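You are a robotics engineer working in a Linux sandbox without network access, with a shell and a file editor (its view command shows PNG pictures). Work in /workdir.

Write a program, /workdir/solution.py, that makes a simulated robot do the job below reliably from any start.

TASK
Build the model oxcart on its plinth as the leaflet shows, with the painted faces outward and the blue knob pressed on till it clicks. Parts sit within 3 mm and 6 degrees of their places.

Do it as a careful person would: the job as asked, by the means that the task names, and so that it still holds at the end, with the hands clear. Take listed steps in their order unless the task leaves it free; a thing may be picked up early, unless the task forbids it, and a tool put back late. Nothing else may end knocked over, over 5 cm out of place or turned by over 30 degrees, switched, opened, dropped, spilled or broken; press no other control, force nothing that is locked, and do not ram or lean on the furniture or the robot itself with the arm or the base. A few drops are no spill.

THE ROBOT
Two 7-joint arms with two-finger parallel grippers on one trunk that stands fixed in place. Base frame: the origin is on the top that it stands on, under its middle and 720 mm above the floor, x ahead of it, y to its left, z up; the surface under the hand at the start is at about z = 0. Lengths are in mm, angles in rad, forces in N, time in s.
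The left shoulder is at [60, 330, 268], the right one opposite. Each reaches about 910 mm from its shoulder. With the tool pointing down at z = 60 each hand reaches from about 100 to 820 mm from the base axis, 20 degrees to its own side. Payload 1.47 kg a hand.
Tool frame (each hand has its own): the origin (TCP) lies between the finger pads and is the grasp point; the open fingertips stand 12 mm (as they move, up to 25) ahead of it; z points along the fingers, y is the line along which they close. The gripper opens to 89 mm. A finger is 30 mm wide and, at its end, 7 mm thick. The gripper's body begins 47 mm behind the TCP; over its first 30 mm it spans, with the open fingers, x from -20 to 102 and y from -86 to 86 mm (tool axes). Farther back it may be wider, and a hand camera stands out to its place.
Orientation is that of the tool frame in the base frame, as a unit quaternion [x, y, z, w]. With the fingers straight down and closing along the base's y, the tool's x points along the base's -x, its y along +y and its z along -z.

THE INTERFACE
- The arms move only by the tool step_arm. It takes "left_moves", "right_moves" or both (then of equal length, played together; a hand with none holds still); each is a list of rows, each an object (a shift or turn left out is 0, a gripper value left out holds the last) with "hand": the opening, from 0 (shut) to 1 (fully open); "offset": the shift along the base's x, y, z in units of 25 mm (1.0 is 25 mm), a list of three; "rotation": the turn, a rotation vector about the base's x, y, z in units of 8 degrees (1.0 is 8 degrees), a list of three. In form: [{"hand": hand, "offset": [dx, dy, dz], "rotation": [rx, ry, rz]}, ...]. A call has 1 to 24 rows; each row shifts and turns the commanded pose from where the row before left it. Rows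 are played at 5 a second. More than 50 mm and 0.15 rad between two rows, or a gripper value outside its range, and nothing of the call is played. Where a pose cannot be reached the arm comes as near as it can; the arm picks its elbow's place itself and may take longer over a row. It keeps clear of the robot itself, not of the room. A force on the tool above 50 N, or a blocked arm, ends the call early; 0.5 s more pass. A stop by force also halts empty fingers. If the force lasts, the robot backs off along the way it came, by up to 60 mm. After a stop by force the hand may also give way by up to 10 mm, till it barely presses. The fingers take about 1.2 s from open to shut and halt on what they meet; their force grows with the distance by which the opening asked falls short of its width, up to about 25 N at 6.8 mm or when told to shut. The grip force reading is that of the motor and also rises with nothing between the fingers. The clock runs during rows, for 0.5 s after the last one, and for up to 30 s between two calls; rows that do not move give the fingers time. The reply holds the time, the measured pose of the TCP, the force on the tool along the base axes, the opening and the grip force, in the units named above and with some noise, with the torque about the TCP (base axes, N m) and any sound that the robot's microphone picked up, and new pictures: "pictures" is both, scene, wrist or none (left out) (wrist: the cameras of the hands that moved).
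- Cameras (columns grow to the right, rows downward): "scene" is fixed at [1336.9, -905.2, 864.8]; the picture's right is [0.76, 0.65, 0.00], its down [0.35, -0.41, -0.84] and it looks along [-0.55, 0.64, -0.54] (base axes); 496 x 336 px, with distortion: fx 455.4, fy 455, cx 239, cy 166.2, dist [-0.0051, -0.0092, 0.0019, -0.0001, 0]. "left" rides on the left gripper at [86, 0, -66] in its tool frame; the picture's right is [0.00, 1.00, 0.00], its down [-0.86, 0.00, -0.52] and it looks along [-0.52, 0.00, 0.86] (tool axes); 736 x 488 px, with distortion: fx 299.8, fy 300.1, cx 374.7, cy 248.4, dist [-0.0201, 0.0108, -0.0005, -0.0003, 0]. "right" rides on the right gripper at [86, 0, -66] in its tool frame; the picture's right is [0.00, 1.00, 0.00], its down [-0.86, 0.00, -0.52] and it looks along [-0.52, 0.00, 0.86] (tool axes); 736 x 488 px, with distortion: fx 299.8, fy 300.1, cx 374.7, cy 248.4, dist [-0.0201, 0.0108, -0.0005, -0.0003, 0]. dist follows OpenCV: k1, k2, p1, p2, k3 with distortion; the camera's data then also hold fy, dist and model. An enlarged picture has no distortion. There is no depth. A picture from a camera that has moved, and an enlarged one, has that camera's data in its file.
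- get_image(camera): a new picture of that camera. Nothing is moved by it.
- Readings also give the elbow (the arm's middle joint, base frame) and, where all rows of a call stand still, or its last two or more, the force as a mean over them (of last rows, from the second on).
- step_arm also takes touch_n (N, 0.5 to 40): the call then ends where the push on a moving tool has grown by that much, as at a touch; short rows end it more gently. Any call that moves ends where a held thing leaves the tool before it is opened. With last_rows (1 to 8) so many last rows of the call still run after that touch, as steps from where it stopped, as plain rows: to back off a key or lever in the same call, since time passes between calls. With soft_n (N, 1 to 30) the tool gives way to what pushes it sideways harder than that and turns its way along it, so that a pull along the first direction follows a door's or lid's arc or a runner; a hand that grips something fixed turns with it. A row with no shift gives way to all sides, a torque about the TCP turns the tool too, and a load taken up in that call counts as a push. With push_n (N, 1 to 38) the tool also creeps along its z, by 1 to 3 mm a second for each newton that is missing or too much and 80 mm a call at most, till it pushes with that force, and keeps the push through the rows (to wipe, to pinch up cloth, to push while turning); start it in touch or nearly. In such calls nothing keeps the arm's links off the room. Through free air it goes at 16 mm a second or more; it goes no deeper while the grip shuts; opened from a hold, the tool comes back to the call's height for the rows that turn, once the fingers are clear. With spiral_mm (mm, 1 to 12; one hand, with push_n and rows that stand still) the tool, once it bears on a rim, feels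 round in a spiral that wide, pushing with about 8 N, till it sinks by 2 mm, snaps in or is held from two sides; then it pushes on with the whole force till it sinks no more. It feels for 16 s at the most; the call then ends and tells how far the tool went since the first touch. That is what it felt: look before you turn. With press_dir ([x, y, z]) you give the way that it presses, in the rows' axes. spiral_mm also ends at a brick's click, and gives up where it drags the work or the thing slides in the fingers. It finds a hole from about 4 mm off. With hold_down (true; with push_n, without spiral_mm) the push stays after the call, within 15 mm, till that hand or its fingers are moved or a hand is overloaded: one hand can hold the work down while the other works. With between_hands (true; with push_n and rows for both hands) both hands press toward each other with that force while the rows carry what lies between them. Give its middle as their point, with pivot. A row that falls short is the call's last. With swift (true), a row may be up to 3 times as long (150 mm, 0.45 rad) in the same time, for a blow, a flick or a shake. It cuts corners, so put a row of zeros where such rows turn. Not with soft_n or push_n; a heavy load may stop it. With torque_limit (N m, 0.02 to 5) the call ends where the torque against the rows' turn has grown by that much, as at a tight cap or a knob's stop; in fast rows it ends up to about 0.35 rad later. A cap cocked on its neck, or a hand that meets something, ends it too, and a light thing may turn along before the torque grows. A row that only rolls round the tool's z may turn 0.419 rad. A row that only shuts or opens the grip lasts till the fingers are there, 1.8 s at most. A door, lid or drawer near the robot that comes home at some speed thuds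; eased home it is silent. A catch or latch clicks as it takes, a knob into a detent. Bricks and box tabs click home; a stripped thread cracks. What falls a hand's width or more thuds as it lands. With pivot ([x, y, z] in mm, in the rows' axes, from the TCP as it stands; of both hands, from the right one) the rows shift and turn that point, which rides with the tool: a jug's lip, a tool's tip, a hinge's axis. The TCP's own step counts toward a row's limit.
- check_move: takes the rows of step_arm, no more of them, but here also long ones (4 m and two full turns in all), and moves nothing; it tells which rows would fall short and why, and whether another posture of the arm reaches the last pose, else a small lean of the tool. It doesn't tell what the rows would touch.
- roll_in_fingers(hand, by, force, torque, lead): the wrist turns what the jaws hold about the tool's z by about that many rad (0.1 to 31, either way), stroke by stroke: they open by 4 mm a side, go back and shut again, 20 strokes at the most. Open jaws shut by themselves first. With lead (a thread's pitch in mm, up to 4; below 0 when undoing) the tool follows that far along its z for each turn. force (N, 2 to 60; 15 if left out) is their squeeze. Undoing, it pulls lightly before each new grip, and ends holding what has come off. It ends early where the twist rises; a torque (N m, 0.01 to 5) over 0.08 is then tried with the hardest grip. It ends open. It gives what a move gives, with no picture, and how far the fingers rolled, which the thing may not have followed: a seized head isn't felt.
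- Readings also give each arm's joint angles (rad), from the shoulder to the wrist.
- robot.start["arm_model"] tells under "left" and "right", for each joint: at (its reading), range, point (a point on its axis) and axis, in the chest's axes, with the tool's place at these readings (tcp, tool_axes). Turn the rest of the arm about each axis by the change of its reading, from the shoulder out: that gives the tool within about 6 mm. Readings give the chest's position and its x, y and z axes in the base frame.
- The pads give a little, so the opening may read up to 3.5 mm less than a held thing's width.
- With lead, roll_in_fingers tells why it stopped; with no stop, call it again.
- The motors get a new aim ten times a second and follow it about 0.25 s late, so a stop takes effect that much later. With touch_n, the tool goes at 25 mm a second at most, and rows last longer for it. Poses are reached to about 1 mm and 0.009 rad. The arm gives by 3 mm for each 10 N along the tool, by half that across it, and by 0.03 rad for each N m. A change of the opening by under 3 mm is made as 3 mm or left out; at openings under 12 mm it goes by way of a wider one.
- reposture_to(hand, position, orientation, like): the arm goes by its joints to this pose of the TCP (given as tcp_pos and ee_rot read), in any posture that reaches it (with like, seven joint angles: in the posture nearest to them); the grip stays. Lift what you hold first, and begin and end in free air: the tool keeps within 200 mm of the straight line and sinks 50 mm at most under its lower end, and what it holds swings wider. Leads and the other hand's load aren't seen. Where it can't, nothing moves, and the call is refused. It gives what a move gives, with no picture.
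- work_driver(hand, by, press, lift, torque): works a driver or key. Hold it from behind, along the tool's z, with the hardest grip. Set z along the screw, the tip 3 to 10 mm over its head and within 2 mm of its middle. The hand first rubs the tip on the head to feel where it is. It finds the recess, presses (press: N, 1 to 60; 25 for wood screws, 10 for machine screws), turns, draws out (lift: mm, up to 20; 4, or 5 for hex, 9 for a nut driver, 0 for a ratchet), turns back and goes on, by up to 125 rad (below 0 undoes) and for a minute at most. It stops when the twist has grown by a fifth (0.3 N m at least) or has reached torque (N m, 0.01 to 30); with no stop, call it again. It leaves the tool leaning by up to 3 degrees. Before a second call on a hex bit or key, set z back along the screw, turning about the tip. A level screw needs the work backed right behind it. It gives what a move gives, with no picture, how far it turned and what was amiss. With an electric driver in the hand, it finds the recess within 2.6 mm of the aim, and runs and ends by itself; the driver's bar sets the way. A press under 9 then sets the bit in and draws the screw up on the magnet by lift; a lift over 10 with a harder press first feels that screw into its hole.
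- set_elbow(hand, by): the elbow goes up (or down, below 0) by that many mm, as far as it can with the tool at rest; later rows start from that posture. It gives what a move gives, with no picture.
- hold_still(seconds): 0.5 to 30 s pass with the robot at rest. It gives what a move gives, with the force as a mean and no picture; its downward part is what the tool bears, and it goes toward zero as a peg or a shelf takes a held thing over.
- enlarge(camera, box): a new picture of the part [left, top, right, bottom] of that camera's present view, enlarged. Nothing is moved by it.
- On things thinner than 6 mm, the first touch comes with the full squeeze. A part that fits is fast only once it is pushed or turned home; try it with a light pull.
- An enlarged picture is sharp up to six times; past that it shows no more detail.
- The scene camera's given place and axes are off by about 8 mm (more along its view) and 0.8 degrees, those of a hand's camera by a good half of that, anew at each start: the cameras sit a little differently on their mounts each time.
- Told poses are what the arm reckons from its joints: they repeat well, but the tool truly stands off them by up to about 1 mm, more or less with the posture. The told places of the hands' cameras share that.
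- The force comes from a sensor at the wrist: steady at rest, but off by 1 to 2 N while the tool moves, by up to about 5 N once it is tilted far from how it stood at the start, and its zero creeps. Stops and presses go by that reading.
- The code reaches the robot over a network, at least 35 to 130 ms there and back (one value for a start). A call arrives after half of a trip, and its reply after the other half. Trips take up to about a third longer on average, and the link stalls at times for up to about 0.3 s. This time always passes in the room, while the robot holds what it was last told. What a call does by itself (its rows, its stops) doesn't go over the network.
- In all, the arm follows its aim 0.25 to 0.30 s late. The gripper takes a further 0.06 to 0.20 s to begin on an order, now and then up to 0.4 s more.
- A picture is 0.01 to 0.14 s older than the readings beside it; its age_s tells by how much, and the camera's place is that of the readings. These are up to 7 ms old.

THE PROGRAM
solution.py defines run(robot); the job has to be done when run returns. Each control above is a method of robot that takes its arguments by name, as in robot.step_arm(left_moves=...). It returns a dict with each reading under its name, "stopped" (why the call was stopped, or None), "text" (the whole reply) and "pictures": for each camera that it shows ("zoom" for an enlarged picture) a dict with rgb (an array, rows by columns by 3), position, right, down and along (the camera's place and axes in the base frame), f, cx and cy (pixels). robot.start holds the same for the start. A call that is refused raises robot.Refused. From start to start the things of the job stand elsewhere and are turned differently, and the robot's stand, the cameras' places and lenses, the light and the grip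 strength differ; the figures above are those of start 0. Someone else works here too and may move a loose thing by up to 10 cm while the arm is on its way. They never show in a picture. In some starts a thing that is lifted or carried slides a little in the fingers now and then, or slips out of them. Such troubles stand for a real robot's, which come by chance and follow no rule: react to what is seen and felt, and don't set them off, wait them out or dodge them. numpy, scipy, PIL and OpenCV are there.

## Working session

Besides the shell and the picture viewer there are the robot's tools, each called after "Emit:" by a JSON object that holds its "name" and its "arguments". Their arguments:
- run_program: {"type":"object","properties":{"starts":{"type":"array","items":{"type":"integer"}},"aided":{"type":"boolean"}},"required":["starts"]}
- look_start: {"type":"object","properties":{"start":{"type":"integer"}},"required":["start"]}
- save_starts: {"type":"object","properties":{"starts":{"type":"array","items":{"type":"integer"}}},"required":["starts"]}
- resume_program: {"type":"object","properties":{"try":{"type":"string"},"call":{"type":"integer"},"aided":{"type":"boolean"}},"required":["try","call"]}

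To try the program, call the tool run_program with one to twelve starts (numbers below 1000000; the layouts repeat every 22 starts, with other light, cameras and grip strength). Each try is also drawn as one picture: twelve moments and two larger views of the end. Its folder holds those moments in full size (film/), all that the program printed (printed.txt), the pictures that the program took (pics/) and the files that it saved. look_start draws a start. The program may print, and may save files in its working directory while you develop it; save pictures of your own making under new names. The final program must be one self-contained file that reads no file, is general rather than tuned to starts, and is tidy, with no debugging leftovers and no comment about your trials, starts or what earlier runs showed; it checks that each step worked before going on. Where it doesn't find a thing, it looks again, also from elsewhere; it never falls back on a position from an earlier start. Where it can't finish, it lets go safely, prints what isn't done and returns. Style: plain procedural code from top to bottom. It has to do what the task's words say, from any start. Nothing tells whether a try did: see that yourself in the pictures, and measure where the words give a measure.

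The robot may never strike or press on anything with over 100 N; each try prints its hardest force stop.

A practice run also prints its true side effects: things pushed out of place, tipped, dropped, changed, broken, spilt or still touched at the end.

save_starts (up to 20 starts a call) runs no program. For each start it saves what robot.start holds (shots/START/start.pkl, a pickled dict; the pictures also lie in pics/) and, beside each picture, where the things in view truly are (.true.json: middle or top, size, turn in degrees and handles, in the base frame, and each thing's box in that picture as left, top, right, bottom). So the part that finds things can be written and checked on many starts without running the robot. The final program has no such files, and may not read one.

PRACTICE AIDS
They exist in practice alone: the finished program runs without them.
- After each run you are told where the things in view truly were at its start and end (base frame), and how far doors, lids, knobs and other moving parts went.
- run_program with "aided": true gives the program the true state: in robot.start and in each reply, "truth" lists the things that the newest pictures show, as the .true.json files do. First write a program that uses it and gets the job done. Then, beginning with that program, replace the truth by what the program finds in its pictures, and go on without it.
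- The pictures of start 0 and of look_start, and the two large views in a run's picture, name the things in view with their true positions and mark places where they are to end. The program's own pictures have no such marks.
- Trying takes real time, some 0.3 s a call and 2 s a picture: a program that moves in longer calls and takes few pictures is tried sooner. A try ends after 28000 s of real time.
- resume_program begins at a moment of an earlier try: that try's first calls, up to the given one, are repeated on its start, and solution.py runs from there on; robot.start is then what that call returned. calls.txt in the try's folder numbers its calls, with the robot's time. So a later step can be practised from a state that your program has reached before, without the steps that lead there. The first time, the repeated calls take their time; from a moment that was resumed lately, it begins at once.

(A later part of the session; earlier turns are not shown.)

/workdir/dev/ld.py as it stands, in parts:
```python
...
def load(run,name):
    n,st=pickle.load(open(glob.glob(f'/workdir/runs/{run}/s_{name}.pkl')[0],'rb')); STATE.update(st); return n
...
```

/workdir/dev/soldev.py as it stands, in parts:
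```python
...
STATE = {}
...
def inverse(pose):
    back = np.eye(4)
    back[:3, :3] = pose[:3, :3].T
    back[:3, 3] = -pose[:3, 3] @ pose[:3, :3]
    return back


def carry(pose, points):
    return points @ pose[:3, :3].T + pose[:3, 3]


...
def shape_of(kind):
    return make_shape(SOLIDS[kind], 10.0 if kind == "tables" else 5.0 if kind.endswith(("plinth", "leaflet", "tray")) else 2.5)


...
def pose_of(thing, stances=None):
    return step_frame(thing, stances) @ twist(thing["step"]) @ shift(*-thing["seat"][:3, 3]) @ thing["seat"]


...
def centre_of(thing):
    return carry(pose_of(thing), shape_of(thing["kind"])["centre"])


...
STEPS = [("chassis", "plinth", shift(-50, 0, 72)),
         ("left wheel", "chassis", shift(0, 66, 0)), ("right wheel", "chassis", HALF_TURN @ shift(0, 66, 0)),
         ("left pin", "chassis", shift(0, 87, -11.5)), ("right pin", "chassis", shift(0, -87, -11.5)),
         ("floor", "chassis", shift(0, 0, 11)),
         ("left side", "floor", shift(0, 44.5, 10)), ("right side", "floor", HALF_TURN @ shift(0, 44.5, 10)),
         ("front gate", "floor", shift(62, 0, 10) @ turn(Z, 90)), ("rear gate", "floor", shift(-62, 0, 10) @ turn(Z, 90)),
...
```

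View /tmp/m1.png

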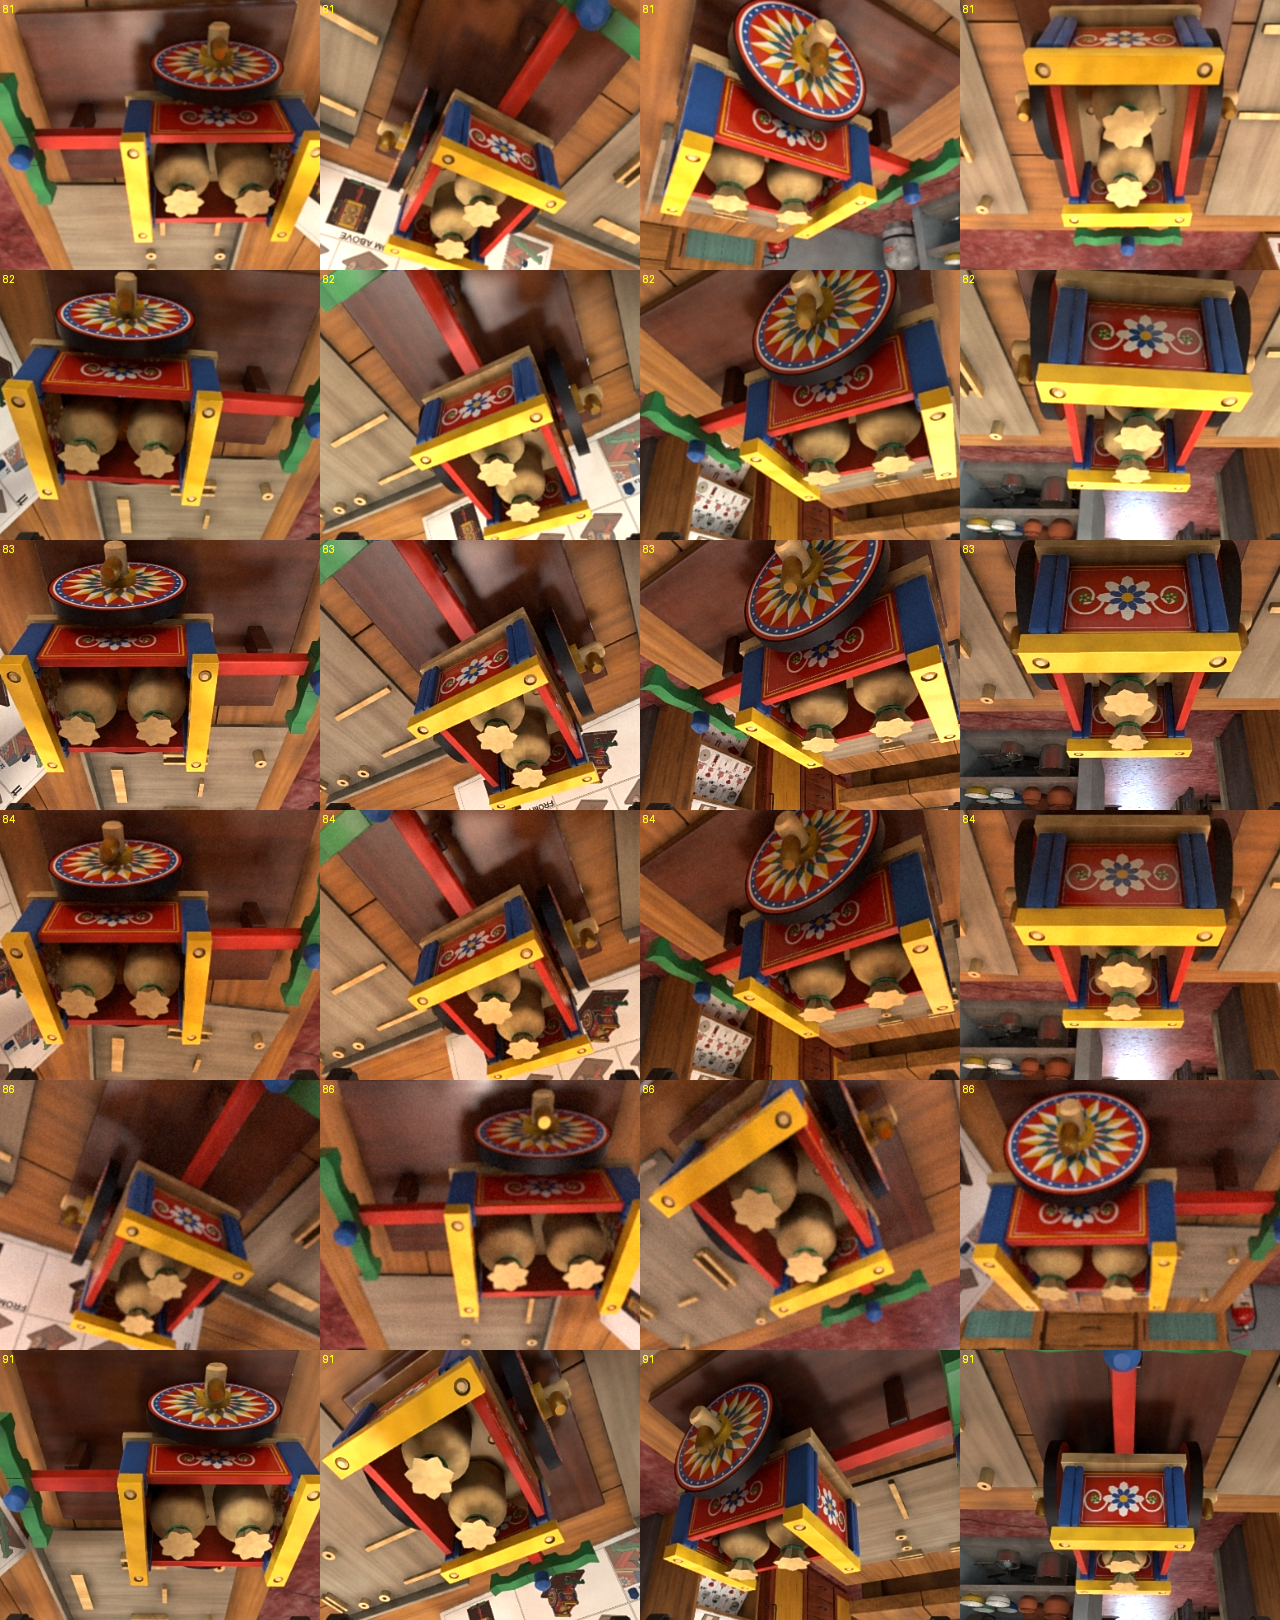

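View /tmp/m2.png

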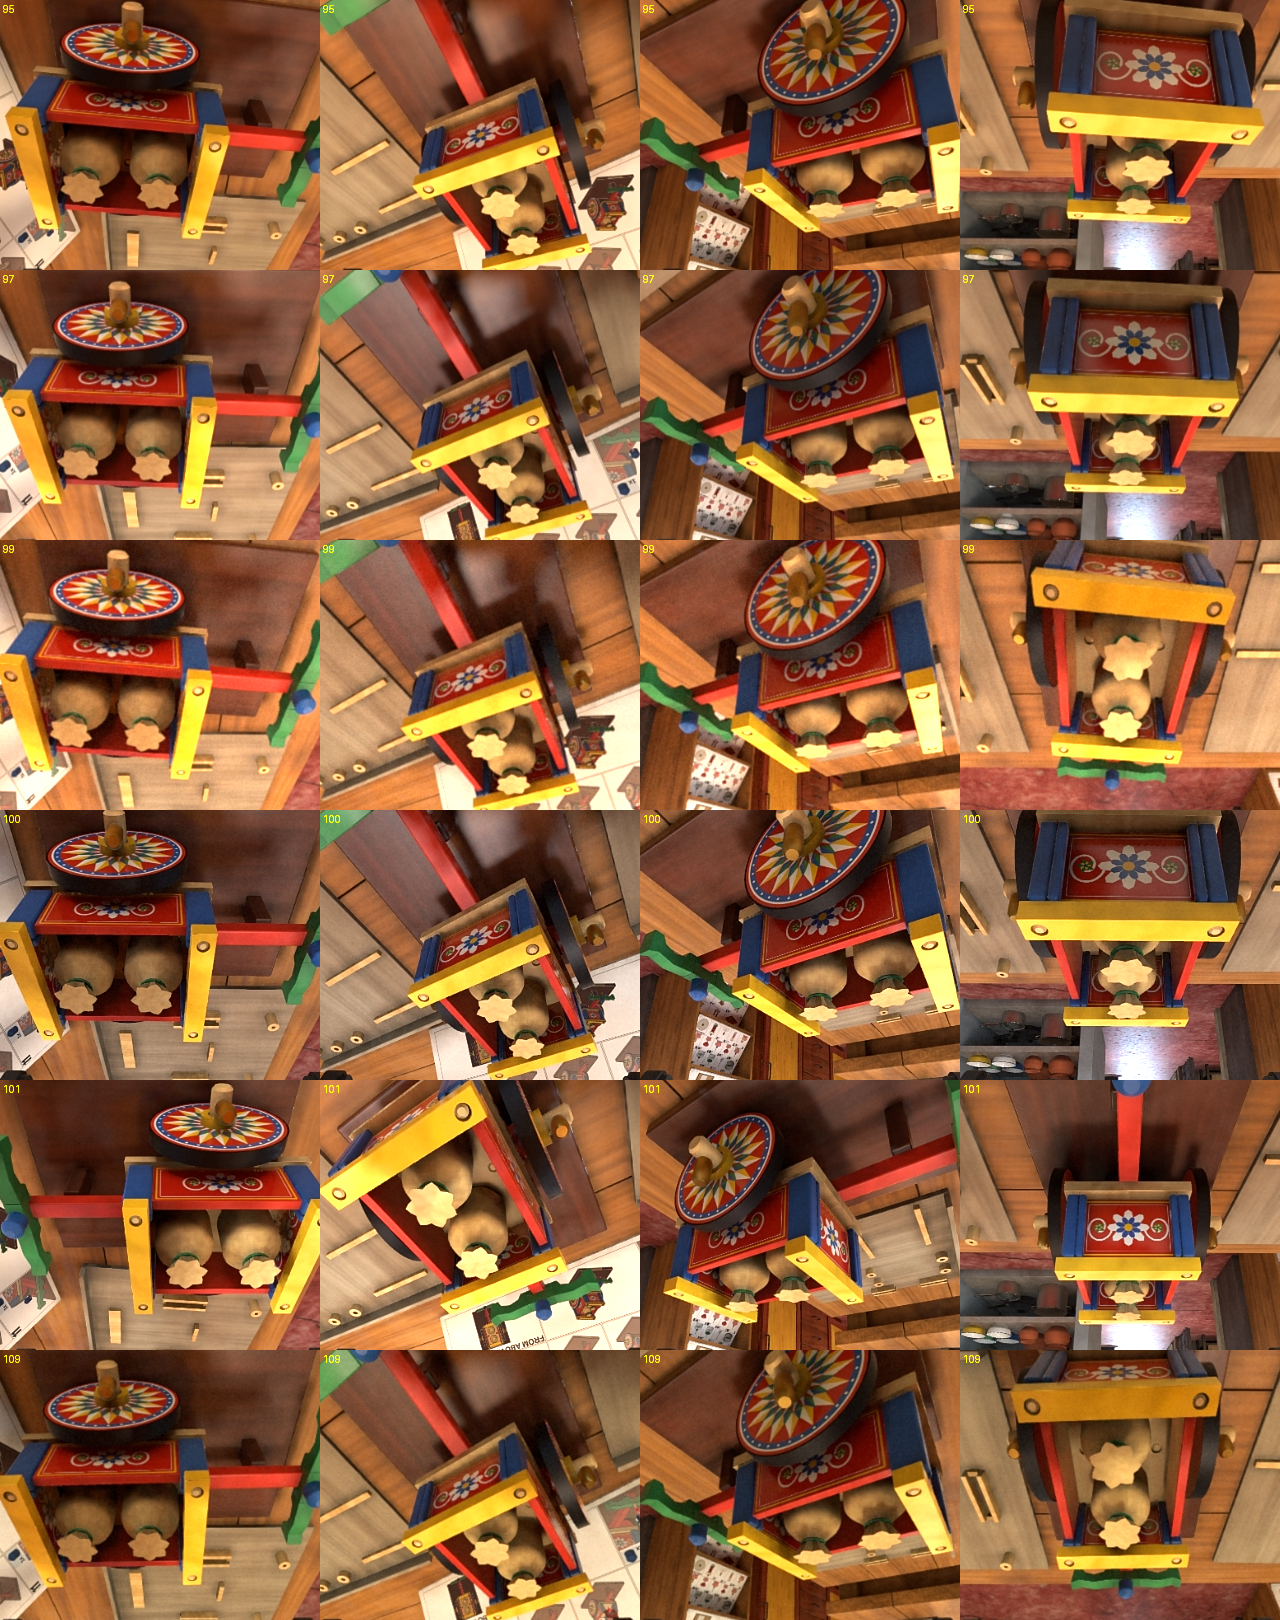

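```bash
cd /workdir/dev; cat > t39.py <<'E'
import pickle,glob,re,collections,os,sys
C=collections.Counter(); ex={}
for d in sorted(glob.glob('/workdir/runs/%s_start*'%sys.argv[1])):
    n0,start,replies=pickle.load(open(d+'/replies.pkl','rb'))[:3]
    for i,(c,r) in enumerate(replies):
        for l in r['text'].split('\n'):
            k=re.sub(r'-?\d+(\.\d+)?','#',l); k=re.sub(r'left|right','H',k)[:170]
            C[k]+=1; ex.setdefault(k,(os.path.basename(d),i+1+n0))
for k,n in C.most_common(): 
    if n<3000: print(n,ex[k],k)
E
./py t39.py '03[23]' | cut -c1-230; ./lg 033_start97 272 282 200; ./lg 033_start109 279 288 200; ./lg 033_start95 360 368 200
```

```text
2444 ('032_start66', 4) taken
1164 ('032_start66', 71) # times; it has an f, cx and cy of its own
637 ('032_start75', 356) stops so far: #
271 ('032_start66', 295) stopped in row # (H hand): the force on the tool changed by as much as was asked; the commanded pose now lies on the row's line, as far along as the tool got
23 ('032_start66', 978) heard: snap
23 ('032_start67', 101) the H tool went since the first touch: [#, #, #]
19 ('032_start67', 101) stopped in row # (H hand): it sank and bears again, or is held from two sides; the commanded pose is now the measured one
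15 ('032_start66', 661) stopped in row # (H hand): the held thing H the tool; the commanded pose is now the measured one
14 ('032_start69', 185) the H upper arm leant on something, up to # N
1 ('032_start75', 356) stopped in row # (H hand): the arm was blocked (upper arm on something outside); the commanded pose is now the measured one
1 ('033_start91', 423) heard: thud
1 ('033_start91', 423) stopped (H hand): the held thing H the tool; the commanded pose is now the measured one
 272 step6 t12 r[416 -199.2 159.4 88.1 14.2] w30.4 F[-0.6 -1.3 0] 
 273 step1 r[416 -199.1 159.6 88.3 14.2] w60.4 F[-0.8 -1.2 -0.2] 
 fit [276, 278] plinth[-0.3 -0.1 -0 -0 0 0.1][0.93 0.72 232] pin[0.6 0.3 0.7 0.3 -1.7 -0][0.95 0.67 76]
 confirm right pin [-0.03 0.4 -0 -0.29 1.65 -0] [0.09 0.17 -0 -0.52 0.85 0] [0.94 0.65 78]
== floor call 278 cpu 164
 TROUBLE 278 reposture_to was refused (it found no way there; nothing moved)
 TROUBLE 278 there is no clear way for the right hand
 279 repo l[330.2 480.7 300.2 -90.2 0.1] w88.8 F[0.1 0.1 0] 
 280 step3 r[415.4 -199 223.9 88.1 14.1] w60.4 F[-0.8 -1 -0.3] 
 281 repo r[330.7 -479.3 299.7 90 0.2] w60.4 F[-0.4 -1.1 -0.2] room 4
 282 step1 l[330.4 480.5 299.9 -89.8 0.2] w0.0 F[0.1 0 0.1] 
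 279 step1 r[408.7 -197.5 161.1 92.1 13.8] w60.4 F[1.3 0.1 0.1] 
 fit [282, 284] plinth[0.4 0.3 0 0.2 -0.1 -0.2][0.89 0.74 233] pin[-1.2 -0.2 0.9 -0.6 3.2 0.1][0.94 0.74 76]
 confirm right pin [0.97 -0.45 0 -0.28 -3.2 -0.01] [-0.06 -0.04 -0.18 0.24 -0.52 0] [0.85 0.73 77]
== floor call 284 cpu 211
 take bar left [531.6 114.8 7.4 -6.6 0.1] tool [531.6 114.9 35.6 -96.6 0.1] cost 1.40 open 28 cpu 211
 TROUBLE 284 reposture_to was refused (it found no way there; nothing moved)
 TROUBLE 284 there is no clear way for the right hand
 285 repo l[329.8 479.5 300.3 -89.9 0.1] w88.8 F[0.3 -0.3 0.7] 
 286 step3 r[409 -198.2 224 92 13.8] w60.4 F[1.5 0.4 0.1] 
 287 repo r[330.4 -480.7 299.9 90.1 0.3] w60.4 F[0.4 0.3 0.2] room 7
 288 step1 l[330.6 479.5 300 -89.9 0] w60.0 F[0.1 -0 0.4] 
 360 step11 t6 r[479.3 -284.8 34.8 -90 0.5] w22.4 F[0.1 0 -0.2] 
 361 step1 r[479.6 -284.7 35.2 -90 0.5] w4.8 F[0.1 -0.1 0.2] 
 363 step7 t12 r[479 -284.5 74.8 -90 0.5] w4.8 F[0.4 -0.5 -0.4] 
 take pin HANDOVER left [479 -282.3 52.8 0 89.7] tool [470.5 -330.7 44 -21.1 79.1] cost 1.50 open 26.8 cpu 437
 364 step2 r[478.5 -284.3 129.5 -90 0.5] w4.8 F[0.1 -0.2 -0.1] 
 TROUBLE 364 reposture_to was refused (it found no way there; nothing moved)
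 TROUBLE 364 there is no clear way for the right hand
== right pin call 365 cpu 437
 take pin HANDOVER left [478.7 -282 107 -0 89.7] tool [470.3 -330.4 98.3 -21.1 79.1] cost 1.50 open 26.8 cpu 440
 366 step2 r[478.4 -284.2 179.1 -90 0.5] w4.8 F[0.3 0 -0.4] 
 367 repo r[490.7 -261.1 170.5 103.6 50.1] w4.8 F[0.4 0.2 0] 
 368 repo l[500.7 -106.4 269.7 -154.3 50.4] w60.4 F[2.4 -0.3 0.8] 
```

```bash
cd /workdir/dev; cat > t40.py <<'E'
import pickle,glob,os,sys
from soldev import *
names=['left_wheel','right_wheel','left_pin','floor','left_side','front_gate','front_sack','front_bar','yoke','knob','press','end']
print(' '*12,*[n[-6:].rjust(6) for n in names],'  | worst offsets from the plinth at the end')
for d in sorted(glob.glob('/workdir/runs/%s_start*'%sys.argv[1])):
    out=[]
    for n in names:
        try: st=pickle.load(open(f'{d}/s_{n}.pkl','rb'))[1]
        except Exception: out.append('     -'); continue
        STATE.clear(); STATE.update(st); B=STATE['built']
        out.append('%6.1f'%carry(inverse(pose_of(B['plinth']))@pose_of(B['chassis']),np.array([176.1,0,0]))[1] if 'chassis' in B else '     -')
    nominal={'plinth':np.eye(4)}; off=[]
    for name,parent,place in STEPS:
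        nominal[name]=nominal[parent]@place
        if name in B:
            c=shape_of(B[name]['kind'])['centre']
            dv=carry(inverse(pose_of(B['plinth'])),centre_of(B[name]))-carry(nominal[name],c)
            if name=='knob': dv[2]=0
            off.append((round(np.linalg.norm(dv),1),name))
    print(os.path.basename(d).ljust(12),*out,' |',*[f'{n} {v}' for v,n in sorted(off)[::-1][:4]])
E
./py t40.py '03[023]'; python - <<'E'
import json
j=json.load(open('/workdir/shots/0/pics/000_scene.true.json')); j=j if isinstance(j,list) else j
print(json.dumps(j)[:900])
E
```

```text
             _wheel _wheel ft_pin  floor t_side t_gate t_sack nt_bar   yoke   knob  press    end   | worst offsets from the plinth at the end
030_start59     0.3   -0.1   -2.9   -4.0   -3.4   -3.0   -3.3   -2.9   -2.0   -3.2      -   -3.5  | knob 3.6 yoke 3.5 rear bar 2.1 chassis 1.8
030_start60    -1.0   -1.8   -1.5   -1.3   -1.0   -1.5   -1.4   -1.6   -1.2   -0.9   -0.4    0.2  | rear bar 2.2 rear gate 2.0 front bar 1.8 rear sack 1.4
030_start61    -0.5    0.3   -1.1   -1.4   -0.9   -0.4   -0.6   -0.7   -0.9    3.7      -    3.9  | yoke 4.2 knob 3.8 right pin 2.3 chassis 2.0
030_start62    -0.4   -0.4   -0.5   -0.9   -2.2   -1.5   -2.0   -1.7   -1.8   -2.1   -1.9   -1.4  | left wheel 1.9 front bar 1.8 yoke 1.7 left side 1.5
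030_start63    -0.2   -1.0    0.2    0.2   -0.0    0.4   -0.2    0.3   -0.3    0.7    0.4    0.2  | rear bar 1.8 front bar 1.3 rear gate 1.2 right side 0.9
030_start64    -0.6    1.3    4.0    4.0    3.0    3.0    2.5    2.2    2.7    2.9      -    2.6  | yoke 2.8 knob 2.5 left pin 1.5 front bar 1.5
030_start65    -0.3    3.3    1.9    2.3      -      -      -      -      -      -      -    2.3  | right pin 1.7 chassis 1.2 right wheel 1.1 left pin 1.1
030_start73     0.5    2.0   -2.6   -3.4   -3.0   -2.3   -2.9   -1.8   -1.6   -1.3   -1.0   -0.2  | rear bar 1.4 front bar 1.4 left wheel 1.1 left side 1.0
030_start74     0.2    1.6    2.2    2.6    1.4    1.4    1.2    0.8    0.5    0.5    0.7    1.5  | yoke 1.7 rear bar 1.6 knob 1.4 right pin 1.2
030_start76     1.5    2.2   -0.7    1.3   -1.0   -1.6   -0.9   -1.5   -0.6   -0.8   -0.8   -0.1  | rear bar 2.6 front bar 2.4 front sack 1.8 left side 1.6
030_start77     0.2   -2.4   -1.9   -1.9   -1.9   -1.7   -1.6   -1.6   -1.3   -1.2   -0.4    2.0  | yoke 2.2 knob 2.0 rear bar 1.5 right wheel 1.4
030_start79     0.7   -0.1    1.5    1.8    0.9    0.6    0.3    0.3    0.5    0.5    0.2   -0.0  | rear gate 124.2 rear bar 124.2 front gate 123.8 front bar 123.3
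032_start66    -0.0   -0.2    1.2    3.0    3.0    1.7    2.6    2.3    0.6    2.9    2.2    3.1  | yoke 3.2 knob 3.0 right pin 1.9 right wheel 1.8
032_start67     2.5    1.5   -2.3   -1.8   -2.4   -1.6   -1.9   -0.6   -1.1    0.1   -1.8   -0.9  | front bar 2.7 left side 2.1 rear bar 2.0 rear sack 1.9
032_start68     0.6    2.3   -0.8   -0.5   -0.1   -0.1   -0.4   -0.1   -0.4   -1.1   -0.8    0.3  | front bar 1.6 rear bar 1.5 left wheel 1.2 rear gate 1.1
032_start69    -0.8    0.5   -1.0   -2.4   -1.8   -1.6   -1.7   -1.9   -1.3   -4.4   -3.4   -3.8  | rear gate 124.1 rear bar 124.1 front gate 123.9 front bar 122.8
032_start70    -0.4    1.0    0.3    1.5   -0.2   -0.2   -0.3    0.2   -0.0   -0.5   -0.6   -1.3  | front bar 1.7 knob 1.4 rear bar 1.2 yoke 1.1
032_start71     0.9   -3.3   -2.3   -2.2   -2.3   -1.9   -1.8   -1.4   -1.6   -1.3   -2.2   -3.0  | knob 3.1 yoke 3.0 right pin 1.7 rear bar 1.7
032_start72    -0.1   -3.0    0.7    1.0   -0.4   -0.3    0.1    0.0    0.3    0.8    1.1    0.7  | left wheel 1.4 right wheel 1.3 rear bar 1.1 front bar 1.1
032_start75    -0.1   -1.4   -2.2   -1.9   -1.7   -1.6   -1.8   -0.9   -1.5   -1.5   -1.1   -2.7  | yoke 2.8 knob 2.7 rear bar 1.7 left pin 1.6
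032_start78    -0.0    1.1   -0.7    0.6   -0.2   -0.4   -0.5   -1.6   -0.3   -0.3   -0.1    0.4  | front bar 1.5 rear gate 0.9 front gate 0.9 right pin 0.8
032_start80     0.1    3.8    3.1    3.0    2.5    2.1    1.6    1.9    0.4    2.9    3.5    2.1  | yoke 2.3 knob 2.2 right pin 1.6 front bar 1.6
032_start85     0.7    1.1    0.3    0.2   -0.2    0.0    0.3   -0.2   -0.4      -      -   -0.4  | front sack 1.5 rear bar 0.9 front bar 0.8 left pin 0.5
032_start87     0.8    2.4    0.5    3.4    1.0    0.7    0.9    0.6    0.6    0.8    0.8    0.0  | rear bar 1.8 left side 1.5 front bar 1.4 front gate 1.1
033_start100    0.6    0.1   -0.2   -0.5   -0.2   -0.2   -0.1   -0.6    0.1    1.9   -0.2    0.5  | right wheel 1.2 front bar 1.1 rear bar 1.0 rear gate 0.8
033_start101    2.0    2.7   -0.6   -1.5   -0.5   -1.1   -1.9   -1.6   -1.8   -1.0   -1.0   -1.7  | front gate 124.5 rear gate 123.7 rear bar 123.6 front bar 123.6
033_start109    1.0    0.1    0.8    1.7    0.4    0.3    0.9    0.6    0.2   -0.3    0.5   -0.5  | rear sack 2.9 front bar 1.9 front sack 1.7 rear bar 1.5
033_start81    -0.1   -3.5   -2.7   -3.5   -1.7   -1.2   -1.5   -1.5   -1.4   -1.2   -1.9   -3.2  | yoke 3.4 knob 3.3 left pin 1.6 chassis 1.6
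033_start82    -0.4   -0.1    0.5    0.1    0.3    0.5   -0.1    0.2    0.2   -0.4   -0.4    0.7  | rear bar 1.3 rear gate 1.2 rear sack 1.0 front bar 1.0
033_start83    -0.4    0.5    1.3    1.0    0.4    0.4    0.1    0.2   -0.0   -0.0    0.2    0.1  | right wheel 1.4 rear gate 1.4 rear bar 1.2 front sack 1.2
033_start84     0.8    1.2    1.7    0.9    1.7    0.9    1.1   -0.2    1.8    1.7    2.0    1.5  | yoke 1.6 knob 1.4 right pin 1.2 left wheel 1.2
033_start86    -0.6    3.1    1.8    2.7    1.0    0.9    0.8    1.0    0.5    0.6      -    1.3  | rear bar 1.6 front bar 1.3 rear gate 1.2 right pin 1.1
033_start91    -0.3   -0.8   -1.5   -0.3   -0.1   -0.0    0.0   -0.2    0.4    0.1    0.5    0.8  | rear bar 124.6 rear gate 124.1 front gate 123.8 front bar 123.3
033_start95     0.5    4.0    0.9    0.8    1.0    0.8    0.7    0.9    1.0    0.8    1.3    0.6  | rear gate 1.2 right side 0.9 rear bar 0.9 front bar 0.9
033_start97    -0.2   -1.3   -3.0   -3.7   -2.9   -2.4   -2.2   -1.2   -2.0   -2.6   -2.8   -3.2  | knob 3.2 yoke 3.0 front bar 2.4 rear bar 1.9
033_start99     0.0   -2.6   -3.0   -3.0   -3.2   -2.5   -3.0   -2.3   -3.3   -1.8   -2.2   -1.1  | front bar 1.4 yoke 1.3 left wheel 1.1 rear bar 1.0
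{"time_s": 0.0, "things": [{"name": "dark plinth", "centre": [472.0, -18.0, 37.0], "size": [200.0, 260.0, 73.0], "yaw": 88.0, "tilt": 0, "foot_top_z": [0.0, 73.0], "box": [173, 160, 270, 219]}, {"name": "red chassis", "centre": [488.0, -289.0, 40.0], "size": [198.0, 199.0, 47.0], "yaw": 92.0, "tilt": 0, "foot_top_z": [16.0, 63.0], "box": [113, 195, 186, 241]}, {"name": "painted wheel", "centre": [513.0, -373.0, 63.0], "size": [111.0, 111.0, 24.0], "yaw": -178.0, "tilt": 90, "foot_top_z": [6.0, 121.0], "box": [127, 213, 157, 250]}, {"name": "brass linchpin", "centre": [664.0, -118.0, 21.0], "size": [13.0, 13.0, 41.0], "yaw": -145.0, "tilt": 0, "foot_top_z": [0.0, 41.0], "box": [242, 216, 247, 229]}, {"name": "painted wheel", "centre": [507.0, -202.0, 63.0], "size": [111.0, 111.0, 24.0], "yaw": 2.0, "tilt": 90, "foot_top_z": [6.0, 121.0], "box": [172, 185, 201, 220]}, {"name": "brass linch
```

View /workdir/start0/pics/000_right.png

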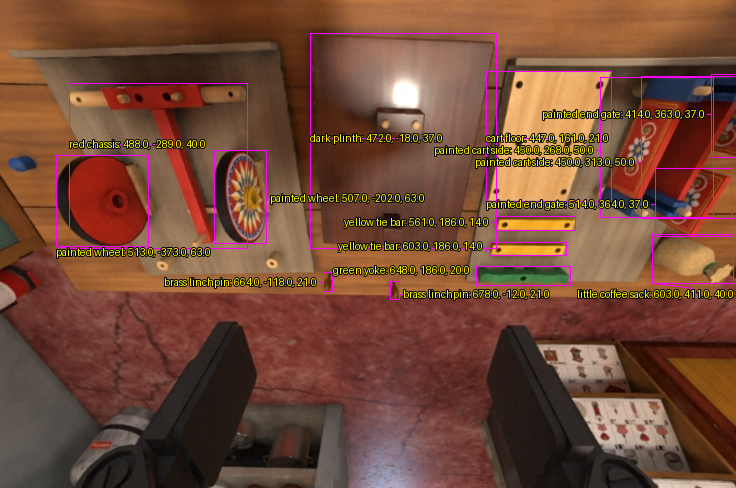

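```bash
cd /workdir; ls; ls dev | head -100; wc -l src/*.py; diff -r src /tmp/src_033 && echo same
```

```text
dev
pics
runs
shots
solution.py
src
start0
ba.py
build.py
cal4.py
drop.py
dry.py
dv.py
e1.py
e2.py
e3.py
e4.py
e5.py
e6.py
e7.py
e8.py
e9.py
ed.py
endm.py
ev
fake.py
fit2.py
fitdim.py
geo.py
ld.py
ld2.py
lg
lint.py
lm.py
mont.py
om.py
ortho.py
parts0.py
parts1.py
py
q.py
sol.py
soldev.py
st004.pkl
st005.pkl
st2.pkl
t1.py
t10.py
t11.py
t12.py
t13.py
t14.py
t2.py
t20.py
t21.py
t22.py
t23.py
t24.py
t25.py
t26.py
t27.py
t28.py
t29.py
t3.py
t30.py
t31.py
t32.py
t33.py
t34.py
t35.py
t36.py
t37.py
t38.py
t39.py
t4.py
t40.py
t5.py
t6.py
t7.py
t8.py
t9.py
truth.py
vw.py
why.py
wrap.py
x1.py
xlib.py
   171 src/a_geometry.py
    88 src/b_shapes.py
   105 src/c_vision.py
   151 src/d_fit.py
   308 src/e_find.py
   392 src/f_arm.py
   153 src/g_look.py
   271 src/h_plan.py
   377 src/i_job.py
   131 src/j_floor.py
    49 src/k_knob.py
    82 src/z_run.py
  2278 total
same
```

```bash
cd /workdir; cat src/k_knob.py src/z_run.py
```

```text
# ---------------------------------------------------------------- pressing the knob home

def plan_press(knob_top, bar_top):
    """Which hand presses the knob, and the poses of both: the other one leans on the tie bar next to it."""
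    shut, options = hand_shape(0), []
    cloud = surroundings("left", (), False)["cloud"]
    for hand, lean, toward, heading, own in itertools.product(HANDS, (15, 25), range(0, 360, 45), range(0, 360, 90), range(0, 360, 90)):
        holding = bar_top @ turn(Z, toward) @ turn(Y, lean) @ turn(Z, heading) @ FINGERTIP
        options.append((lean + STATE["dice"].normal(0, 3), hand, {hand: knob_top @ turn(Z, own) @ FINGERTIP, other(hand): holding}))
    for _, hand, poses in sorted(options, key=lambda option: option[0]):
        beside = np.concatenate([carry(shift(0, 0, rise) @ poses[hand], shut["cloud"]) for rise in (-60, 0, 60)])
        if (gap_to(beside, shut, poses[other(hand)], 20) == 20 and gap_to(cloud, shut, shift(0, 0, 9) @ poses[other(hand)], 2) == 2
                and all(both_can_stand({each: shift(0, 0, rise) @ poses[each] for each in HANDS}) for rise in (0, 45))):
            return hand, poses
    raise Trouble("the hands cannot both get at the cart")


def clicked():
    return "snap" in STATE["heard"] or "click" in STATE["heard"]


def press_knob():
    """Presses on the knob, harder and harder till it clicks, while the other hand keeps the cart from tipping."""
    chassis, knob = pose_of(STATE["built"]["chassis"]), STATE["built"]["knob"]
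    rise = (inverse(chassis) @ pose_of(knob))[2, 3]
    hand, poses = plan_press(chassis @ shift(176.1, 0, rise + 20.6), chassis @ shift(62, 0, 89.8))
    order = sorted(HANDS, key=lambda each: poses[each][0, 3])
    for each in HANDS:
        park(each)
    for each in order:
        set_width(each, 0)
        travel(each, shift(0, 0, 45) @ poses[each])
    for each, press in ((other(hand), 4), (hand, 0)):
        go(each, shift(0, 0, 12) @ poses[each], 12)
        move({each: shift(0, 0, -10) @ poses[each]}, 1.5, touch_n=3)
        move({each: shift(0, 0, -press) @ aim_of(each)}, 1)
    for _ in range(22):
        move({hand: shift(0, 0, -1.8) @ aim_of(hand)})
        call("hold_still", seconds=0.5)
        if clicked() or STATE["stances"][hand]["force"][2] > 38 or tool(hand)[2, 3] < poses[hand][2, 3] - 14:
            break
    for each in (hand, other(hand)):
        move({each: shift(0, 0, 45) @ poses[each]}, 8)
    for each in order[::-1]:
        park(each)
    if not clicked():
        raise Trouble("the knob does not click")


# ---------------------------------------------------------------- the job

def begin(robot):
    chest = shift(*robot.start["chest position"])
    chest[:3, :3] = np.transpose(robot.start["chest axes"])
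    STATE.update(robot=robot, arms=robot.start["arm_model"], chest=chest, things=[], built={}, tried=[], heard="", stances={}, gains={},
                 dice=np.random.default_rng(0), mounts={hand: dict(step=np.zeros(6), slack=MOUNT_SLACK) for hand in HANDS},
                 errors={hand: dict(step=np.zeros(6), slack=STANCE_SLACK) for hand in HANDS})
    note_readings(robot.start)
    STATE["tables"] = seat(dict(kind="tables"), None, shift(705, -35, 0), slack((20, 40, 0.01), (0.01, 0.01, 1)))
    STATE["things"].append(STATE["tables"])
    STATE.update(shaken=False, refused=[], lenses={}, aims={hand: STATE["stances"][hand]["told"] for hand in HANDS})


def recover():
    """Sets things right after a trouble, so that the work can go on."""
    call("hold_still", seconds=1.5)
    for hand in HANDS:
        check_hold(hand)
    for hand in HANDS:
        withdraw(hand)
    for hand in HANDS:
        if held_by(hand) and not any(name.endswith(held_by(hand)[0]["kind"]) for name, _, _ in steps_left()[:1]):
            put_down(hand)
    for thing in STATE["things"]:
        if thing.get("lost"):
            find_again(thing)
            STATE["shaken"] |= np.linalg.norm(centre_of(thing) - centre_of(STATE["built"]["plinth"])) < 200


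def steps_left():
    return [step for step in STEPS if step[0] not in STATE["built"]]


def build(name, parent, place):
    (lay_floor if name == "floor" else fit_part)(name, STATE["built"][parent], place)


def build_cart():
    """Works through the leaflet. After a trouble it sets things right and goes on, as long as it makes headway."""
    troubles, fewest = [], len(STEPS)
    while len(troubles) < 20 and sum(isinstance(trouble, Missing) for trouble in troubles) < 3:
        try:
            if troubles:
                recover()
            if STATE["shaken"]:
                STATE["shaken"] = False
                inspect()
            while steps_left():
                build(*steps_left()[0])
                if len(steps_left()) < fewest:
                    troubles, fewest = [], len(steps_left())
            if not clicked():
                press_knob()
            return inspect()
        except Trouble as trouble:
            troubles.append(trouble)
    raise troubles[-1]


def stand_clear():
    """Sets down what the hands still hold and takes them away from the work."""
    for action, hand in itertools.product((check_hold, withdraw, put_down, park, park), HANDS):
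        try:
            if action is not put_down or held_by(hand):
                action(hand)
        except Trouble:
            continue


def run(robot):
    begin(robot)
    try:
        survey()
        build_cart()
        print("The oxcart is built and the knob has clicked.")
    except (Trouble, ArithmeticError, LookupError, ValueError) as trouble:
        undone = [name for name, _, _ in steps_left()] + ["the knob's click"] * (not clicked())
        print(f"Stopped: {trouble}. Not done: {', '.join(undone) or 'the last check'}.")
    stand_clear()
```

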